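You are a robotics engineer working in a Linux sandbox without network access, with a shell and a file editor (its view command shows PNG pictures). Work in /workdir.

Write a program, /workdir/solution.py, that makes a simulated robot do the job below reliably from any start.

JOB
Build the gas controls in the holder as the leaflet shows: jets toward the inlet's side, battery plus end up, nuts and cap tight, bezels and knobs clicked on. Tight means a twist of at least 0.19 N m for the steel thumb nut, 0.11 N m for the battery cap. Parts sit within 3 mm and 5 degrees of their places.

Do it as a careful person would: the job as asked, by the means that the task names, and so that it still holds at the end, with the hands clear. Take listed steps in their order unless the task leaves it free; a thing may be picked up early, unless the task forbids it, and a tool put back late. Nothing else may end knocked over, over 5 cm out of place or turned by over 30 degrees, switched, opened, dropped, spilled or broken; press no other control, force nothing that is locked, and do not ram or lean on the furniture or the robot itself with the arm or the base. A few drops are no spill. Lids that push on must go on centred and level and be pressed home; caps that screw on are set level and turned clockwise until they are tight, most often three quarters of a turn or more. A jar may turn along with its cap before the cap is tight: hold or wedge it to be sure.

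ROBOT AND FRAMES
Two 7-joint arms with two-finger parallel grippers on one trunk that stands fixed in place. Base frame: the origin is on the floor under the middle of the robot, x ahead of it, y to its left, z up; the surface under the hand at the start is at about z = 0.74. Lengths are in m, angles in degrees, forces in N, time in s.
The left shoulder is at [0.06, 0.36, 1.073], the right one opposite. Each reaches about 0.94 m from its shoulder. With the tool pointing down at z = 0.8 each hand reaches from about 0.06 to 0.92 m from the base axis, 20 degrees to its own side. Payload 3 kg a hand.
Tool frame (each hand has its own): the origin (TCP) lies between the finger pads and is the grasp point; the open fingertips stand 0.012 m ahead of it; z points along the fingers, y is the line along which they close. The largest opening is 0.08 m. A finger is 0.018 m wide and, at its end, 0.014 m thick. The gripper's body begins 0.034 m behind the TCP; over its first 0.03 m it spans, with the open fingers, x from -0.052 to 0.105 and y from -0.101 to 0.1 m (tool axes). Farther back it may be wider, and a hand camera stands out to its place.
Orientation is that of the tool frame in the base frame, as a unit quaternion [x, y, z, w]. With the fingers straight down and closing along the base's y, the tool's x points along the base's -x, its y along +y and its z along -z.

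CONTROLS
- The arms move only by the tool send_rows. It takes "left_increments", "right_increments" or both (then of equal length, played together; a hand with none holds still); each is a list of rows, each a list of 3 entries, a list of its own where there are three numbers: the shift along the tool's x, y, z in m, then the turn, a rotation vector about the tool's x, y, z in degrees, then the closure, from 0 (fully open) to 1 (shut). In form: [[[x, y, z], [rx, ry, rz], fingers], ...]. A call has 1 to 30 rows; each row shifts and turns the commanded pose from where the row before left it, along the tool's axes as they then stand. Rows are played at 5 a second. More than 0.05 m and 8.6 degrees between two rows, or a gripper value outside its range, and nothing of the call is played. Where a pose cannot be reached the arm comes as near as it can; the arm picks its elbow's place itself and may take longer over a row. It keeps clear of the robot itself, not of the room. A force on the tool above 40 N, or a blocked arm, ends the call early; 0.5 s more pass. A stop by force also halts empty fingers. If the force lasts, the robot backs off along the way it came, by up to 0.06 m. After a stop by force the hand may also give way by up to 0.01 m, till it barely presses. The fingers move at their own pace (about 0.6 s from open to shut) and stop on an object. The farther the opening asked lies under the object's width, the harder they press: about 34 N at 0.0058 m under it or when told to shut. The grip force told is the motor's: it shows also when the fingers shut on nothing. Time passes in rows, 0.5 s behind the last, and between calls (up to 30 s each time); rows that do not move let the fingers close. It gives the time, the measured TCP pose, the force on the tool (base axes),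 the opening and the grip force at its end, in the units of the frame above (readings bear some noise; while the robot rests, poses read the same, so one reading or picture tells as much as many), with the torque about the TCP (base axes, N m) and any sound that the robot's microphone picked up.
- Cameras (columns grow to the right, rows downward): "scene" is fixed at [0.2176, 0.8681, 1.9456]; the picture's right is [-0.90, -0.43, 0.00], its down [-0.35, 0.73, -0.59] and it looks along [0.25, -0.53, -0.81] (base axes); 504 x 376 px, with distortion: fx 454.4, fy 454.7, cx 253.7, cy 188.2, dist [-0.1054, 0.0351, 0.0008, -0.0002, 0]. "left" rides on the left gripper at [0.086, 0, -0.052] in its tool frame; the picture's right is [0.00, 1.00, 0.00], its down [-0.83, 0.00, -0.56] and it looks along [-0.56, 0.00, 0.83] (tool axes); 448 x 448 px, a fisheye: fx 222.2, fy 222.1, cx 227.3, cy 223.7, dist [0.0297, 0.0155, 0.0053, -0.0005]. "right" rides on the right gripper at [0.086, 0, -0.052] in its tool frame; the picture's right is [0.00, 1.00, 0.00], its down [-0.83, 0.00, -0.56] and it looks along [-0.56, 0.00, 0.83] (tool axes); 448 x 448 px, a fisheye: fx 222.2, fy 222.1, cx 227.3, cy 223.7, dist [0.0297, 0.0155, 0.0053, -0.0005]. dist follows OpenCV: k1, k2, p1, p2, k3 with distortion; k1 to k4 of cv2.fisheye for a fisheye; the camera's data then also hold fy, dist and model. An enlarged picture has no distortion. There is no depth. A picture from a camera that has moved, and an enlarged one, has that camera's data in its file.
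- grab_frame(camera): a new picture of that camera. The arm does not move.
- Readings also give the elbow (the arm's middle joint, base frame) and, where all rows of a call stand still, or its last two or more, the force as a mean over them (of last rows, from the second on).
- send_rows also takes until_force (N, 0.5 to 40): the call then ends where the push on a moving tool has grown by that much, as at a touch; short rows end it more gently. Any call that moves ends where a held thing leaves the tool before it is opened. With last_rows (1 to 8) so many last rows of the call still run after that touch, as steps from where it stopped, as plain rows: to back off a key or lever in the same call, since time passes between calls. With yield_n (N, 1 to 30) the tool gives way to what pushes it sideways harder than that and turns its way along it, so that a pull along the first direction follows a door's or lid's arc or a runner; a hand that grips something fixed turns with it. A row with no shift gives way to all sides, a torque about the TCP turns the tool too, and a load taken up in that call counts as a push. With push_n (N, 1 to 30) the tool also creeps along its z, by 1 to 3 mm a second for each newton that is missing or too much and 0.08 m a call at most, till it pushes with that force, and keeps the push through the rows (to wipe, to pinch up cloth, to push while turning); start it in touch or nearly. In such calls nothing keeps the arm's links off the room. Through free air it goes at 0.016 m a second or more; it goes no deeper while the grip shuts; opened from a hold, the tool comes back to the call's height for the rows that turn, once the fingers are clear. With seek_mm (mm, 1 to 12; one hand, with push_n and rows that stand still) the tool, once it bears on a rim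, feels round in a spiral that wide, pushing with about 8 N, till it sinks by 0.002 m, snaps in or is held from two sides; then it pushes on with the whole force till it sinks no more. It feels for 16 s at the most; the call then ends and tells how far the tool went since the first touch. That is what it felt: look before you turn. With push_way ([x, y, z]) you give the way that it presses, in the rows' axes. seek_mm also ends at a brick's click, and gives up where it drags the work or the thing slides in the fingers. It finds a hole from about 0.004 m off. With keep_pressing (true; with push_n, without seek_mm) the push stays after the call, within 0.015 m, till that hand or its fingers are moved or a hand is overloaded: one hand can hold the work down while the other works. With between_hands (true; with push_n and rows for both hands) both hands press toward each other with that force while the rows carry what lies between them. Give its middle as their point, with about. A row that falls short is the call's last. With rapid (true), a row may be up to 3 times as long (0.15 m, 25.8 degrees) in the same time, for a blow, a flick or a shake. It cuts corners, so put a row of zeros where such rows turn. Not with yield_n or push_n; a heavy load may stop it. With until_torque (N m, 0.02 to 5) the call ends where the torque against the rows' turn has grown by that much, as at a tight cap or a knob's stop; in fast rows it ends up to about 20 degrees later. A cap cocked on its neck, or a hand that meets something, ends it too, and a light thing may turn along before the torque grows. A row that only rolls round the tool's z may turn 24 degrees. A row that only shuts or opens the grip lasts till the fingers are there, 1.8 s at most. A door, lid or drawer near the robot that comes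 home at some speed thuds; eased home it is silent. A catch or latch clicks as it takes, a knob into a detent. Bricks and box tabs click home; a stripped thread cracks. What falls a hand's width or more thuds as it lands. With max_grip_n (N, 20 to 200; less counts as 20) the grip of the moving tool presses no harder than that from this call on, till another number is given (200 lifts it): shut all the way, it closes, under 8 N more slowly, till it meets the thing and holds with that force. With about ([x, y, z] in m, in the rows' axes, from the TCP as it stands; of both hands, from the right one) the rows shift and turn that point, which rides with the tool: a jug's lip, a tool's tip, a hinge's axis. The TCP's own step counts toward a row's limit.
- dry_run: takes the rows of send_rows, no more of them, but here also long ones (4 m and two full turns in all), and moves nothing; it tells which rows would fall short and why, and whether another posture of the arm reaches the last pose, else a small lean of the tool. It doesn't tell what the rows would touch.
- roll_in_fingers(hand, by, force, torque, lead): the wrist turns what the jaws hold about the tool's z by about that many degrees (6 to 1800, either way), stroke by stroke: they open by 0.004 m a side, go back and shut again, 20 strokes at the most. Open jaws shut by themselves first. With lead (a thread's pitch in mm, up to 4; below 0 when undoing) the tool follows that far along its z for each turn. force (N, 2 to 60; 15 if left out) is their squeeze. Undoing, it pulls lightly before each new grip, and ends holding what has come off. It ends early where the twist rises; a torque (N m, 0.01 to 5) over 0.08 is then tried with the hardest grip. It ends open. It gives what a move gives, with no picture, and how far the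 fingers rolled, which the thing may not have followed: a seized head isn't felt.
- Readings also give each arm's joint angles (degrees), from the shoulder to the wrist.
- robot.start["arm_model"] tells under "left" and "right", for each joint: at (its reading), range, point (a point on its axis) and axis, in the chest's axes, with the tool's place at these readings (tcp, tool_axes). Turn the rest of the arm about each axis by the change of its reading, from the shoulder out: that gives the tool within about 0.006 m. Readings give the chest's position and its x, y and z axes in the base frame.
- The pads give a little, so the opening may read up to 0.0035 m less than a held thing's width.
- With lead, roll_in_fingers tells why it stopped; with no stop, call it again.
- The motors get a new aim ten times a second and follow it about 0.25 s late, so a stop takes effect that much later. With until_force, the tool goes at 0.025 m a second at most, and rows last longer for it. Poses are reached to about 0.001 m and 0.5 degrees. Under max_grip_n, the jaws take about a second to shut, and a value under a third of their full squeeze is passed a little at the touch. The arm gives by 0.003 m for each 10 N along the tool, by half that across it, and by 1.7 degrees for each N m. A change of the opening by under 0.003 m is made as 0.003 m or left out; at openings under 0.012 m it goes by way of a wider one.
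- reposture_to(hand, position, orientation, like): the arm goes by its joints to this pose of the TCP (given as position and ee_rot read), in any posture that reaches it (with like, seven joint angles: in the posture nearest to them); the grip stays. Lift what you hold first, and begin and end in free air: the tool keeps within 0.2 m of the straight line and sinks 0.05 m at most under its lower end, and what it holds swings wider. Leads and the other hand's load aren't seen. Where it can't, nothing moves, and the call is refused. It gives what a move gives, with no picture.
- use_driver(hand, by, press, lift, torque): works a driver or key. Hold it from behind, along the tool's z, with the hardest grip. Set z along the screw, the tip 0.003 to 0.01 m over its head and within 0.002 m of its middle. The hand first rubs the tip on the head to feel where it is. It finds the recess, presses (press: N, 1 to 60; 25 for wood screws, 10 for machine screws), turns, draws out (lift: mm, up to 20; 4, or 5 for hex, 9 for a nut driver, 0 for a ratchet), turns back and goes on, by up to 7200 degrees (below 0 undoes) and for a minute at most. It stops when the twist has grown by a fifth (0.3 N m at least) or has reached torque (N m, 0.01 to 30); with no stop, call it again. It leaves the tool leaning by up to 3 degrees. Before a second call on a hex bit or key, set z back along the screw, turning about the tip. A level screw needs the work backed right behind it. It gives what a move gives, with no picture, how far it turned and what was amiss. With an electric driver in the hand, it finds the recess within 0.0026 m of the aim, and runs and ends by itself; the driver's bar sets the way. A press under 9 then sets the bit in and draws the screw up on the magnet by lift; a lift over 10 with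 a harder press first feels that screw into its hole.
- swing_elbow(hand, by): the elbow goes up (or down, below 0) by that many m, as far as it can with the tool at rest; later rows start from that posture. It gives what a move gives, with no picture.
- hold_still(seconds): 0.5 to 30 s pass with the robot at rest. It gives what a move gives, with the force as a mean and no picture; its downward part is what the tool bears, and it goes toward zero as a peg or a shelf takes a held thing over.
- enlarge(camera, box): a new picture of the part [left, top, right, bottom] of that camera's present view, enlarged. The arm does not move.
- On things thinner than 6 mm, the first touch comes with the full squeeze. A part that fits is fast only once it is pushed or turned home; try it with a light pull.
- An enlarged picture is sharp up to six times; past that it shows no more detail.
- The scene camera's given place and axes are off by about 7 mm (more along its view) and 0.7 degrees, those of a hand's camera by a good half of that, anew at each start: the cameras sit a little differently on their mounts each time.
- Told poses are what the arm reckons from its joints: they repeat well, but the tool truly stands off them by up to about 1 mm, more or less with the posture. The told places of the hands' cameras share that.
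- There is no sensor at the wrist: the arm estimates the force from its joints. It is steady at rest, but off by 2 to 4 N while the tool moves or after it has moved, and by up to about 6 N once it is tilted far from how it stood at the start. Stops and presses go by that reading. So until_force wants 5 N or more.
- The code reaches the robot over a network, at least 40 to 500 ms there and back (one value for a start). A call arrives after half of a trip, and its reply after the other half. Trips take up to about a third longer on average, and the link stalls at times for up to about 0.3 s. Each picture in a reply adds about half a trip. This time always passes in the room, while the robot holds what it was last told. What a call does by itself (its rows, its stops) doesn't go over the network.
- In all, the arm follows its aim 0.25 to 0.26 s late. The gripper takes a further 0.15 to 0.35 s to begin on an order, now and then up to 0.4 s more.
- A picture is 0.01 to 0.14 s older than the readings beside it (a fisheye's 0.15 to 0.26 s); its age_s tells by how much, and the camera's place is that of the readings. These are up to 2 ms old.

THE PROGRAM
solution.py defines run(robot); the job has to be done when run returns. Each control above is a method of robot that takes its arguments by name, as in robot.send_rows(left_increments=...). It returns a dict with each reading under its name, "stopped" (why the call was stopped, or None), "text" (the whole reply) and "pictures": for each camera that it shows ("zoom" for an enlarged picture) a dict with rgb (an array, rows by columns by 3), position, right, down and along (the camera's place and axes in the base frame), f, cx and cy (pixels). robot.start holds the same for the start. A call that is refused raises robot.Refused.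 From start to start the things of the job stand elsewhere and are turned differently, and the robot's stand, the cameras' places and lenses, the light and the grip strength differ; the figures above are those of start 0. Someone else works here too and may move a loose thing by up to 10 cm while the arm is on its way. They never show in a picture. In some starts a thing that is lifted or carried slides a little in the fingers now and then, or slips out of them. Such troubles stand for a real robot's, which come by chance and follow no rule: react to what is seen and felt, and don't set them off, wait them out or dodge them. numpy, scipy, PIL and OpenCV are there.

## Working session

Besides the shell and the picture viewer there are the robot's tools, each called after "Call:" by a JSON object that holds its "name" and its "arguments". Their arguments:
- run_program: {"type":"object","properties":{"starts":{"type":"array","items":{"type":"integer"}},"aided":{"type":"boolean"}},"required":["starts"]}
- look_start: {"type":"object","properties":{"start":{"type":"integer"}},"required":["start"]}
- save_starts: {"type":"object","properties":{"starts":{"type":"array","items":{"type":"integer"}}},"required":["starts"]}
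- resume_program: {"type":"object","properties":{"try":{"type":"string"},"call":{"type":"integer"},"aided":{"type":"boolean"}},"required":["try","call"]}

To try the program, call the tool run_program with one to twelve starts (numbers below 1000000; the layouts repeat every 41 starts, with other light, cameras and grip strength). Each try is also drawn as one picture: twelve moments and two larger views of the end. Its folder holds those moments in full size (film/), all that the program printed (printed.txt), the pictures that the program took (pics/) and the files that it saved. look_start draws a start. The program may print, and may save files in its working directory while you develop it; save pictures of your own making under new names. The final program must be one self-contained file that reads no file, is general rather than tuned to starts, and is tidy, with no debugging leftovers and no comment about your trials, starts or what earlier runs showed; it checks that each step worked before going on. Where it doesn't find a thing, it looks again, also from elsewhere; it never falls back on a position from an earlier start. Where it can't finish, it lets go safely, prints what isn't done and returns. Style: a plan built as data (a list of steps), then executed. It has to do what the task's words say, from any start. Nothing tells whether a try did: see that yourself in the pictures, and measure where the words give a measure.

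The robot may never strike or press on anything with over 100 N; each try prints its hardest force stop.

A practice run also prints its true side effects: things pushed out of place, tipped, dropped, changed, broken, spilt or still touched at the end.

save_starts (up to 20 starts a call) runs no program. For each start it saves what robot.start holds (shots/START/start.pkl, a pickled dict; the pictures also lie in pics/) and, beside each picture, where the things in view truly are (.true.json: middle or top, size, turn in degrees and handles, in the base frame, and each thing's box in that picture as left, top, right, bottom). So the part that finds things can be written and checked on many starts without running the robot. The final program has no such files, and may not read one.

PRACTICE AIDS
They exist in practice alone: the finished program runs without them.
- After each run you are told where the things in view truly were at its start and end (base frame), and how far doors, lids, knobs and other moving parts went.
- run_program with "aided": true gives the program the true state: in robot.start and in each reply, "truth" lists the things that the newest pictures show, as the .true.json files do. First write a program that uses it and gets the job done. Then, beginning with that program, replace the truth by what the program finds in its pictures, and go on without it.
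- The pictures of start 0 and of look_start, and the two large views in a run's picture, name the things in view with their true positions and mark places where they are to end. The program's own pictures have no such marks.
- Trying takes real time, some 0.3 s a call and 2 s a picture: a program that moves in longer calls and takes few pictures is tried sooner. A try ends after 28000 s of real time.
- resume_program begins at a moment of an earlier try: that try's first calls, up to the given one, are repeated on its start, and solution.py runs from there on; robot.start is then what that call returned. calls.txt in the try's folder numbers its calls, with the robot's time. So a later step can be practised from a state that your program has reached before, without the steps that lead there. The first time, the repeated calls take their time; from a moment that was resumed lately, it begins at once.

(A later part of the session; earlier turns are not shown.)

```bash
cd /workdir && sed -n 1800,2090p solution.py
```

```text
            with suppress(Trouble):
                self.scan(centre)
        self.search(SMALL_PARTS, rounds=1)
        return True


TOPS = {HOLDER: 12, MANIFOLD: 18, STRIP: 20.6}

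# For each: the height of its face (mm), where on the bench it belongs, how far from there to look, and at what turns.
LARGE_THINGS = {STRIP: (20, shift(0, 0.03), 0.33, range(0, 360, 2)),
                LEAFLET: (0, shift(0, 0.28), 0.22, range(-20, 21)),
                MANIFOLD: (20, shift(0, 0.0), 0.33, range(0, 360, 2)),
                PEG_BOARD: (14, shift(-0.335, 0.02), 0.25, range(-46, 47, 2)),
                PLAIN_BOARD: (14, shift(0.335, 0.02), 0.25, range(-46, 47, 2))}


# ---------------------------------------------------------------- handling loose things

class Handler(Bench):
    """Takes loose things, carries them and puts them down."""

    def __init__(self, robot):
        super().__init__(robot)
        self.tried = Counter()

    def views_from(self, arm, stops, point, half):
        views = []
        for stop in stops:
            self.travel(arm, stop)
            views.append(arm.look(point, half))
        return views

    def measure(self, arm, thing, tool, leaving=False):
        """Set a thing's pose right, on the way to the tool's pose or from it. Tells whether it was there."""
        point = thing.middle if thing.kind in SMALL_PARTS else tool[:3, 3]
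        stops = viewpoints(arm, tool, point, self.things)
        views = self.views_from(arm, stops[::-1] if leaving else stops, point, min(thing.shape.radius + 0.012, 0.13))
        return self.correct(thing, views)

    def measure_around(self, arm, point):
        """Set right the poses of the parts and boards round a spot where the hand has met something."""
        views = self.views_from(arm, islice(vantages(arm, point, 0.22, self.things), 2), point, 0.08)
        for thing in self.things:
            near = thing.shape.depth(apply(inverse(thing.at), point[None]))[0] < 0.05
            if near and (thing.loose or thing.kind in (PEG_BOARD, PLAIN_BOARD)):
                self.correct(thing, views)

    def correct(self, thing, views):
        """Set a thing's pose right by close pictures. Tells whether they show it."""
        others, free = self.others(thing), EVERY_WAY if thing.loose else ON_LEVEL
        at, _ = refit(thing.shape, thing.at, views, free, others, widest=5)
        match = judge(thing.kind, at, views, others, WIDTHS[-1:], free)
        still_there = fit(thing.shape, match.thing.at, views[-1:], WIDTHS[-1:], SHIFTS, others)[1] > 0.14
        found = still_there and match.support > 0.3 and match.support + match.likeness > 0.85
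        if found:
            at = levelled(match.thing, views, others).at
            shows_spin = thing.kind.keyed and (thing.kind is not KNOB or thing.tilt < 60)
            thing.at = at if shows_spin else pose(at[:3, 3], (swing(thing.at[:3, 2], at[:3, 2]) @ thing.at)[:3, :3])
            thing.seen = True
        return found

    def lose(self, thing):
        """Take a thing off the list, and look for it round the place where it was."""
        self.things = self.others(thing)
        spot = thing.middle * (1, 1, 0) + TABLE * UP
        fell = thing.corners[:, 2].max() > TABLE + thing.shape.high[2] + 6 * MM
        with suppress(Trouble):
            if thing.kind in SMALL_PARTS or (fell or thing.tilt > 10) and self.find_fallen(thing.kind, spot):
                self.scan(spot, 0.17, 0.014)
        self.search([thing.kind], rounds=1)

    def grip(self, arm, hold):
        """Find a thing exactly, and shut the jaws on it."""
        thing, planned = hold.thing, hold.thing.at @ hold.tool
        arm.opening = hold.opening
        with arm.working_at(planned):
            found = self.measure(arm, thing, planned)
        if not found:
            self.lose(thing)
            raise Trouble(f"the {thing.kind.name} is not where it was")
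        tool = thing.at @ hold.tool
        if (distance(tool, planned) > 8 * MM or angle_apart(tool, planned) > 15 or not arm.reaches([tool])[0]
                or hand_room([tool], hold.opening, self.others(thing), MM) < 0.2 * MM):
            arm.mishaps.append(planned)
            raise Trouble(f"the {thing.kind.name} has to be taken another way")
        try:
            arm.home_in(tool, tool[:3, 2])
        except Blocked:
            arm.mishaps.append(tool)
            self.let_go(arm, hold.opening)
            self.measure_around(arm, tool[:3, 3])
            raise
        hold.tool = hold.tool @ pose(apply(inverse(tool), arm.measured[:3, 3]) * (1, 0, 1))
        arm.set_opening(0.0)
        if not hold.fits(arm.gap):
            arm.mishaps.append(tool)
            self.let_go(arm, hold.opening)
            raise Trouble(f"the {thing.kind.name} was not gripped")
        thing.seen = False
        return tool

    def take(self, arm, hold):
        tool = self.grip(arm, hold)
        arm.held = hold
        arm.move(shift(0, 0, 0.006) @ tool, shift(0, 0, 0.04) @ tool, step=0.006)
        if hold.thing.kind not in SMALL_PARTS:
            self.look_at_load(arm)

    def look_at_load(self, arm):
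        """Find how the held thing sits in the fingers, in case it has slid or sags."""
        hold, small = arm.held, arm.held.thing.kind in SMALL_PARTS
        shape, expected = hold.thing.shape, hold.carried(arm.measured)
        if small:
            views = [arm.look(expected.middle, shape.radius + 0.008)]
        else:
            points = apply(expected.at, [(hold.tool[0, 3] + x, 0, 0.02) for x in (-0.13, -0.05, 0.045)])
            views = [arm.look(point, 0.05) for point in points if arm.faces(point)]
        tool = views[0].tool
        expected = hold.carried(tool)
        free = (0, 1, 2, 4, 5) if small else EVERY_WAY
        at, support = refit(shape, expected.at, views, free, axes=tool[:3, :3], widest=8)
        if support < 0.35 or not hold.fits(arm.gap):
            raise Trouble(f"the {hold.thing.kind.name} is not in the fingers as it was")
        seen = Thing(hold.thing.kind, at)
        moved, ray = seen.middle - expected.middle, unit(expected.middle - views[0].eye)
        across = moved - ray * (moved @ ray)
        tipped = angle_between(at[:3, 2], expected.at[:3, 2])
        if small and np.linalg.norm(across) < 1.5 * MM and abs(moved @ ray) < 6 * MM and tipped < 3:
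            # One picture tells little of a small part's distance and tilt, so it only counts across the line of sight.
            at = pose(across) @ expected.at @ turn("z", heading((inverse(expected.at) @ at)[:3, 0]) * seen.kind.keyed)
        hold.tool = inverse(at) @ tool

    def let_go(self, arm, opening):
        arm.held = None
        arm.set_opening(min(opening, OPEN))
        arm.move(arm.aim @ shift(0, 0, -BACK_OFF), step=0.012)

    def put_down(self, arm, at, rest):
        """Lower the held thing to a pose and let it go, so that it comes to rest at another."""
        hold = arm.held
        self.travel(arm, shift(0, 0, 0.03) @ at @ hold.as_taken)
        with suppress(Trouble):
            self.look_at_load(arm)
            self.travel(arm, shift(0, 0, 0.012) @ at @ hold.tool)
        arm.press(hold.carried(arm.aim).middle[2] - Thing(hold.thing.kind, at).middle[2] + 0.006, 6)
        tool, hold.thing.at = arm.aim, rest
        self.let_go(arm, hold.width + 0.01)
        if not self.measure(arm, hold.thing, tool, leaving=True):
            self.lose(hold.thing)

    def relocate(self, thing, useful=lambda moved: True, depth=0):
        """Make one move toward having a thing upright at a free spot where it is useful. Tells whether there is one."""
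        others = self.others(thing)

        def can_turn(most):
            return lambda moved: can_set(self.arms, moved, 90 * (moved.tilt > 135), others, most)

        goals = [(0, useful)] if thing.tilt < 135 else [(90, can_turn(1.5)), (90, can_turn(3))]
        goals += [(None, can_turn(1.5)), (None, can_turn(3))] * (thing.tilt > 60)
        if thing.kind is BEZEL and thing.tilt > 135:
            goals = [(None, lambda moved: True)]
            if self.turn_over(thing):
                return True
        for tilt, wanted in sorted(goals, key=lambda goal: self.tried[thing, goal[0]]):
            transfer = plan_setting_down(self.arms, thing, tilt, self.holder.at, others, wanted)
            if transfer:
                self.tried[thing, tilt] += 1
                body = transfer.hold.carried(transfer.tool)
                self.take(transfer.arm, transfer.hold)
                with transfer.arm.working_at(transfer.tool):
                    self.put_down(transfer.arm, body.at, settled(body).at)
                return True
        if thing.kind in SMALL_PARTS and thing.tilt > 135 and self.turn_over(thing):
            return True
        for tilt, wanted in goals * (depth < 2):
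            transfer = plan_setting_down(self.arms, thing, tilt, self.holder.at, others, wanted, self.fixed())
            if transfer and any(self.relocate(other, depth=depth + 1) for other in crowders(transfer, others)):
                return True
        return depth == 0 and thing.kind in SMALL_PARTS and self.drag_clear(thing)

    def turn_over(self, thing):
        """Set a part that is upside down upright by passing it from hand to hand. Tells whether that could be tried."""
        others = self.others(thing)
        first = plan_taking(self.arms, thing, 180, others)
        rests = [Thing(thing.kind, pose(spot)) for _, spot in free_spots(self.arms, thing, self.holder.at, others)]
        takers = [arm for arm in self.arms if first and arm is not first.arm]
        second = next(filter(None, (plan_taking(takers, rest, 0, others) for rest in rests)), None)
        if not second:
            return False
        giver, taker, rest = first.arm, second.arm, second.hold.thing.at
        self.take(giver, first.hold)
        self.travel(giver, meeting(giver, 0))
        self.look_at_load(giver)
        camera_up = meeting(taker, 90 * np.sign(taker.kinematics.shoulder[1]))
        tool = pose((first.hold.carried(giver.measured).at @ second.hold.tool)[:3, 3], camera_up[:3, :3])
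        taker.opening = OPEN
        taker.move(*plan_route(taker, tool @ shift(0, 0, -2 * BACK_OFF), others))
        with suppress(Blocked):
            taker.home_in(tool, tool[:3, 2])
            taker.set_opening(0.0)
        if not second.hold.fits(taker.gap):
            self.let_go(taker, OPEN)
            raise Trouble(f"the {thing.kind.name} was not passed over")
        thing.at, second.hold.thing, taker.held = rest, thing, second.hold
        self.let_go(giver, OPEN)
        self.put_down(taker, rest, rest)
        return True

    def roll_upright(self, bar):
        """Make one move toward having a fallen manifold stand again. Tells whether one was found."""
        transfer = plan_rolling(self.arms, bar, self.others(bar))
        if not transfer:
            transfer = plan_rolling(self.arms, bar, self.fixed())
            return bool(transfer) and any(self.relocate(other) for other in crowders(transfer, self.others(bar)))
        arm, by = transfer.arm, angle_apart(bar.at @ transfer.hold.tool, transfer.tool)
        tool = self.grip(arm, transfer.hold)
        if not arm.follow([rolling(bar, angle) @ tool for angle in np.linspace(0, by, 28)]):
            arm.press(0.04, 6)
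        self.let_go(arm, 0.02)
        self.lose(bar)
        return True

    def drag(self, thing, spots, ways):
        """Slide a thing one of the ways, with shut fingertips on one of the spots. Tells whether it could be tried."""
        arms = sorted(self.arms, key=lambda arm: np.linalg.norm(spots[0] - arm.kinematics.shoulder))
        plan = ways and plan_dragging(arms, thing, spots, ways, self.others(thing))
        if not plan:
            return False
        (arm, tool, way), expected = plan, thing.middle
        with arm.working_at(tool):
            arm.opening = OPEN / 2
            if self.measure(arm, thing, tool) and np.linalg.norm(thing.middle - expected) < 5 * MM:
                arm.set_opening(0.0)
                arm.home_in(tool, tool[:3, 2])
                arm.press(0.014, 6)
                arm.bear_down([pose(way * share) @ arm.aim for share in np.linspace(0, 1, 15)], 10)
                thing.at, thing.seen = pose(way) @ thing.at, False
                arm.move(shift(0, 0, 0.04) @ arm.aim, step=0.01)
        self.lose(thing)
        return True

    def drag_clear(self, part):
        """Slide a small part that can't be taken to where it has more room. Tells whether that could be tried."""
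        skin, ways = part.skin, ways_out(self.nearest_arm(part.middle), part, self.others(part))
        near = skin[np.linalg.norm((skin - part.middle)[:, :2], axis=1) < 0.014]
        on_table = skin[:, 2].min() < TABLE + 0.017 and len(near)
        return bool(on_table) and self.drag(part, [np.append(part.middle[:2], near[:, 2].max())], ways)

    def pull_nearer(self, strip):
        """Make one move toward having the strip nearer to the robot. Tells whether one was found."""
        way, near_side = np.array((-PULL, 0, 0)), -np.sign(strip.at[0, 1])
        spots = apply(strip.at, np.array([(x, 23 * near_side, 20.6) for x in (160, 70, 0, -70, -160)]) * MM)
        swept = np.vstack([strip.skin + way * share for share in np.linspace(0, 1, 4)])
        swept = swept[swept[:, 2] > TABLE + 8 * MM]
        gaps = {thing: clearance(swept, [thing], 0.06) for thing in self.others(strip) if thing.loose}
        if min(gaps.values(), default=1.0) > 6 * MM and self.drag(strip, spots, [way]):
            return True
        return any(self.relocate(thing) for thing in sorted(gaps, key=gaps.get) if gaps[thing] < 0.05)

    def fixed(self):
        return [thing for thing in self.things if not thing.loose]

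    def empty_hands(self):
        """After trouble: put back what a hand still holds, and look for what it has lost."""
        for arm in [arm for arm in self.arms if arm.held]:
            hold = arm.held
            arm.set_opening(0.0)
            if hold.fits(arm.gap):
                self.put_down(arm, hold.thing.at, hold.thing.at)
            else:
                hold.thing.at, arm.held = hold.carried(arm.measured).at, None
                self.lose(hold.thing)

    def withdraw(self):
        """Put down whatever is still held, and take both hands clear of the table."""
        with suppress(Trouble):
            self.empty_hands()
        for arm in self.arms:
            with suppress(Trouble):
                if arm.held:
                    arm.press(headroom(arm, arm.aim) + 0.005, 6, 4 * MM)
                    self.let_go(arm, arm.held.width + 0.01)
                arm.opening = OPEN
                self.travel(arm, arm.rest)


# ---------------------------------------------------------------- building

@dataclass(frozen=True)
class Thread:
    """The twist to tighten with (N m), the lead to follow (mm), and about how far it turns till tight (degrees)."""
```

```bash
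cd /workdir && sed -n '2090,$p' solution.py
```

```text
    """The twist to tighten with (N m), the lead to follow (mm), and about how far it turns till tight (degrees)."""
    torque: float
    lead: float
    turn: float


@dataclass(frozen=True)
class Step:
    """A part goes to a place (mm) on an earlier one.

    Heights are in mm above that place: the part may first meet something at entry, is in once it is under slack,
    and the hand needs room down to let_go. marks are the points to look at when aiming. A part that isn't keyed goes in
    with the tool turned by one of the spins.
    """
    name: str
    kind: Kind
    on: str
    place: tuple
    entry: float
    marks: tuple = ((0, 0, 0),)
    slack: float = 4.0
    let_go: float = 0.0
    thread: Thread = None
    clicks: bool = False
    spins: tuple = (0, 180)
    slants: tuple = (0,)


class Builder(Handler):
    """Carries out steps."""

    def __init__(self, robot):
        super().__init__(robot)
        self.built, self.step = {}, PLAN[0]

    def target(self, step):
        return self.built.get(step.on, self.holder).at @ pose(np.array(step.place) * MM)

    def spares(self, kind):
        return [thing for thing in self.things if thing.loose and thing.kind is kind]

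    def carry_out(self, step):
        """Work at a step till it is done, its part is not found, or the tries are used up. Tells whether it is done."""
        self.step = step
        for _ in range(TRIES):
            try:
                self.empty_hands()
                if not self.spares(step.kind):
                    self.search([step.kind])
                if not self.spares(step.kind):
                    print(f"{step.name}: no {step.kind.name} was found")
                    return False
                self.advance(step)
            except Trouble as trouble:
                print(f"{step.name}: {trouble}")
            if step.name in self.built:
                return True
        return False

    def advance(self, step):
        """Fit the step's part, or else make one move that brings that nearer."""
        spares, target = self.spares(step.kind), self.target(step)
        for thing in spares:
            if self.sits(step, thing):
                return self.finish(step, thing) if thing.seen else self.lose(thing)
        if step.kind is MANIFOLD and spares[0].tilt > 45 and self.roll_upright(spares[0]):
            return
        if step.kind in (MANIFOLD, STRIP) and any(self.relocate(thing) for thing in self.shut_in_later(step)):
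            return

        def fittings(thing, things):
            return filter(None, (plan_fitting(arm, thing, step, target, things) for arm in self.arms))

        best = min((transfer for thing in spares for transfer in fittings(thing, self.others(thing))),
                   key=lambda transfer: transfer.cost, default=None)
        for thing in self.others(best and best.hold.thing):
            if thing.loose and lies_under(thing, Thing(step.kind, target)) and self.relocate(thing):
                return
        if best:
            return self.fit_in(step, best)
        spares.sort(key=lambda thing: thing.tilt)
        for thing in spares:
            for transfer in fittings(thing, self.fixed()):
                if any(self.relocate(other) for other in crowders(transfer, self.others(thing))):
                    return
        if step.kind is STRIP and spares[0].at[0, 3] > 0.76 and self.pull_nearer(spares[0]):
            return
        if not any(self.relocate(thing, lambda moved: any(fittings(moved, self.others(thing)))) for thing in spares):
            for thing in spares:
                self.lose(thing)
            raise Trouble(f"no way to take a {step.kind.name} was found")

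    def shut_in_later(self, step):
        """The small parts near the holder that the work from this step on would leave no room to take."""
        future, in_the_way = {"holder": self.holder, **self.built}, {}
        for later in PLAN[PLAN.index(step):]:
            in_the_way[later.kind] = self.fixed() + list(future.values())
            future[later.name] = Thing(later.kind, future[later.on].at @ pose(np.array(later.place) * MM))
        for thing in [thing for kind in SMALL_PARTS for thing in self.spares(kind) if kind in in_the_way]:
            if HOLDER.shape.depth(apply(inverse(self.holder.at), thing.corners)).min() < 0.08:
                if not can_set(self.arms, thing, None if thing.tilt > 60 else 0, in_the_way[thing.kind]):
                    yield thing

    def aim_at(self, arm, step, tool):
        """Measure, with the hand that is to work there, the part that carries the step's part."""
        base, views = self.built.get(step.on, self.holder), []
        for mark in step.marks:
            point = apply(self.target(step), np.array(mark) * MM)
            stops = (islice(vantages(arm, point, 0.19, self.things), 2) if mark[0]
                     else viewpoints(arm, tool, point, self.things))
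            views += self.views_from(arm, stops, point, 0.03)
        free, others = (0, 1, 2, 5) if len(step.marks) > 1 else SHIFTS, self.others(base)
        level, _ = refit(base.shape, base.at, views, (0, 1), others, widest=5)
        at, support = max(refit(base.shape, base.at, views, free, others),
                          fit(base.shape, level, views, WIDTHS[-4:], free, others), key=lambda found: found[1])
        if support < 0.25:
            self.scan(point * (1, 1, 0) + TABLE * UP, 0.12)
            raise Trouble(f"its place on the {base.kind.name} is not seen")
        base.at = at

    def fit_in(self, step, transfer):
        arm, hold, thing = transfer.arm, transfer.hold, transfer.hold.thing
        spin = inverse(self.target(step)) @ transfer.tool @ inverse(hold.tool)
        if not lies_under(thing, Thing(step.kind, self.target(step))):
            with arm.working_at(transfer.tool):
                self.aim_at(arm, step, shift(0, 0, min(step.entry, 15) * MM) @ transfer.tool)
        self.take(arm, hold)
        seat = self.target(step) @ spin
        arm.sounds = ""
        with arm.working_at(transfer.tool):
            if not any(self.insert(arm, step, seat) for _ in range(2)):
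                raise Blocked("it does not go in")
        if step.thread:
            self.screw(arm, step.thread, seat)
            self.count_in(step, thing)
        thing.at = seat
        self.let_go(arm, hold.width + 0.01)
        if step.clicks and self.press_home(arm, thing):
            self.count_in(step, thing)
        elif not step.thread and not self.measure(arm, thing, seat @ hold.tool, leaving=True):
            self.lose(thing)

    def sits(self, step, thing):
        """Whether a part that needs no screwing lies in its place, if not yet clicked home."""
        seat = Thing(thing.kind, self.target(step))
        off = thing.middle - seat.middle
        off[2] -= np.clip(off[2], 0, step.slack * MM * step.clicks)
        turned = angle_apart(thing.at, seat.at) if thing.kind.keyed else thing.tilt
        return not step.thread and np.linalg.norm(off) < 3 * MM and turned < 6

    def finish(self, step, thing):
        """Count a part that sits in its place as built in, once it is pressed home if it clicks."""
        seat = Thing(thing.kind, self.target(step))
        thing.at = pose(thing.middle - seat.middle) @ seat.at
        if step.clicks:
            arm = self.nearest_arm(thing.middle)
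            overs = [pose(thing.middle + 0.06 * UP) @ turn("z", yaw) @ DOWN for yaw in (0, 90, -90)]
            others = self.others(thing)
            self.travel(arm, min(overs, key=lambda tool: hand_cost(arm, shift(0, 0, -0.035) @ tool, 0.015, others)))
            self.press_home(arm, thing)
        self.count_in(step, thing)

    def count_in(self, step, thing):
        thing.loose = False
        self.built[step.name] = thing

    def lose(self, thing):
        """A part that is lost near its place may have fallen into it, so look there first."""
        step, others = self.step, self.others(thing)
        seat = Thing(step.kind, self.target(step))
        if thing.kind is step.kind and np.linalg.norm((thing.middle - seat.middle)[:2]) < 0.03:
            arm = self.nearest_arm(seat.middle)
            arm.opening = OPEN
            stops = islice(vantages(arm, seat.middle, 0.17, self.things), 2)
            views = self.views_from(arm, stops, seat.middle, min(seat.shape.radius + 0.015, 0.13))
            fits = [refit(seat.shape, shift(0, 0, height * MM) @ seat.at, views, blockers=others, widest=5)[0]
                    for height in {0, min(step.slack, 6), min(step.entry, 12)}]
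            matches = [judge(step.kind, at, views, others, WIDTHS[-2:]) for at in fits]
            match = max(matches, key=lambda m: m.support + m.likeness)
            if match.support + match.likeness > 1.25:
                thing.at, thing.seen = match.thing.at, True
                return
        super().lose(thing)

    def insert(self, arm, step, seat):
        """Lower the held part into its place, feeling for the hole if it stops on the rim. Tells whether it went in."""
        hold = arm.held

        def height():
            return (hold.carried(arm.measured).at[2, 3] - seat[2, 3]) / MM

        hovers = [shift(0, 0, (step.entry + above) * MM) @ seat @ hold.tool for above in range(26, 60, 4)]
        hover = next((tool for tool in hovers if room_along(arm, [tool], self.others(hold.thing)) > 0.01), hovers[-1])
        self.travel(arm, hover)
        self.look_at_load(arm)
        arm.home_in(shift(0, 0, (step.entry + 1.5) * MM) @ seat @ hold.tool, -UP)
        arm.press((height() + 5) * MM, 7)
        felt = height() > step.slack and hold.fits(arm.gap) and arm.seek()
        aside = np.linalg.norm((hold.carried(arm.measured).at - seat)[:2, 3])
        if height() < step.slack + 1.5 * felt and aside < 6 * MM and hold.fits(arm.gap):
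            return True
        arm.move(pose(UP * (hover - arm.aim)[2, 3]) @ arm.aim, step=4 * MM)
        return False

    def screw(self, arm, thread, seat):
        """Turn the held part till it is tight, also under a new grip. If it misses the thread, take it off again."""
        start, turned, tight = arm.aim, 0.0, 0
        grips = [pose((*start[:2, 3], seat[2, 3] + 14.5 * MM), start[:3, :3]) @ turn("z", by) for by in (0, 180)]
        grip = max(grips, key=arm.kinematics.room_to_screw)
        while tight < 2 and turned < 2 * thread.turn:
            arm.command("roll_in_fingers", by=900, force=60, torque=thread.torque, lead=thread.lead)
            tight = tight + 1 if "torque asked for" in (arm.reply["stopped"] or "") else 0
            turned += max(arm.reply.get("fingers rolled", 0.0), 50.0)
            if arm.gap < arm.held.width:
                break
            arm.opening = arm.held.width + 0.009
            arm.move(shift(0, 0, max(thread.turn - turned, 0) / 360 * thread.lead * MM) @ grip)
        if tight == 2 and turned > 0.7 * thread.turn:
            return
        for _ in range(4):
            arm.command("roll_in_fingers", by=-1440, force=30, lead=-thread.lead)
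            if arm.reply["stopped"]:
                break
        arm.set_opening(0.0)
        arm.follow([shift(0, 0, height) @ arm.aim for height in np.arange(0.004, 0.03, 0.004)])
        arm.move(shift(0, 0, 0.03) @ start)
        raise Trouble("it does not screw on")

    def press_home(self, arm, thing):
        """Press on a part with the fingertips, harder each time, till it snaps. Tells whether it did."""
        top = apply(thing.at, (0, 0, thing.shape.high[2]))
        tool = upright(pose(top + 0.012 * UP, arm.aim[:3, :3]))
        arm.set_opening(0.015)
        arm.home_in(shift(0, 0, 0.007) @ tool, -UP)
        for force in (20, 28, 35):
            if "snap" not in arm.sounds:
                arm.press(0.022, force, MM)
        arm.move(shift(0, 0, 0.035) @ tool, step=0.012)
        return "snap" in arm.sounds


TRIES = 20
SLANTS = (-20, -10, 0, 10, 20)
ENDS = ((-160, 0, 15), (160, 0, 15))
PLAN = [
    Step("manifold", MANIFOLD, "holder", (0, 0, 27.4), entry=16, marks=ENDS, slants=SLANTS),
    *[Step(f"valve {n}", VALVE, "manifold", (x, 0, 20), entry=14) for n, x in enumerate(PORTS, 1)],
    *[Step(f"spacer {n}", SPACER, "manifold", (x, 0, 20), entry=48, marks=((0, 0, 30),), spins=(0, 90, 180, 270))
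      for n, x in enumerate(STUDS, 1)],
    Step("strip", STRIP, "manifold", (0, 0, 37.9), entry=12.5, marks=ENDS, slants=SLANTS),
    *[Step(f"nut {n}", NUT, "manifold", (x, 0, 58.5), entry=10, marks=((0, 0, 5),), slack=8.3,
           thread=Thread(0.26, 1.0, 2160)) for n, x in enumerate(STUDS, 1)],
    Step("battery", BATTERY, "strip", (TUBE, 0, 5.2), entry=40, marks=((0, 0, 32),), slack=16, let_go=12),
    Step("cap", CAP, "strip", (TUBE, 0, 37.2), entry=9, slack=5.5, thread=Thread(0.2, 1.5, 700)),
    *[Step(f"bezel {n}", BEZEL, "strip", (x, 0, 16.1), entry=5, marks=((0, 0, 5),), slack=2.8, let_go=2, clicks=True)
      for n, x in enumerate(PORTS, 1)],
    *[Step(f"knob {n}", KNOB, f"valve {n}", (0, 0, 49.5), entry=13.5, marks=((0, 0, 6),), slack=6, let_go=1.5,
           clicks=True) for n in (1, 2, 3)],
]


def run(robot):
    builder = Builder(robot)
    try:
        if any(builder.survey() for _ in range(3)):
            for step in PLAN:
                if not builder.carry_out(step):
                    break
    except Exception as error:
        print(f"Stopped by {error!r}")
    builder.withdraw()
    undone = [step.name for step in PLAN if step.name not in builder.built]
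    print("Not done: " + ", ".join(undone) if undone else "The gas controls are built.")
```

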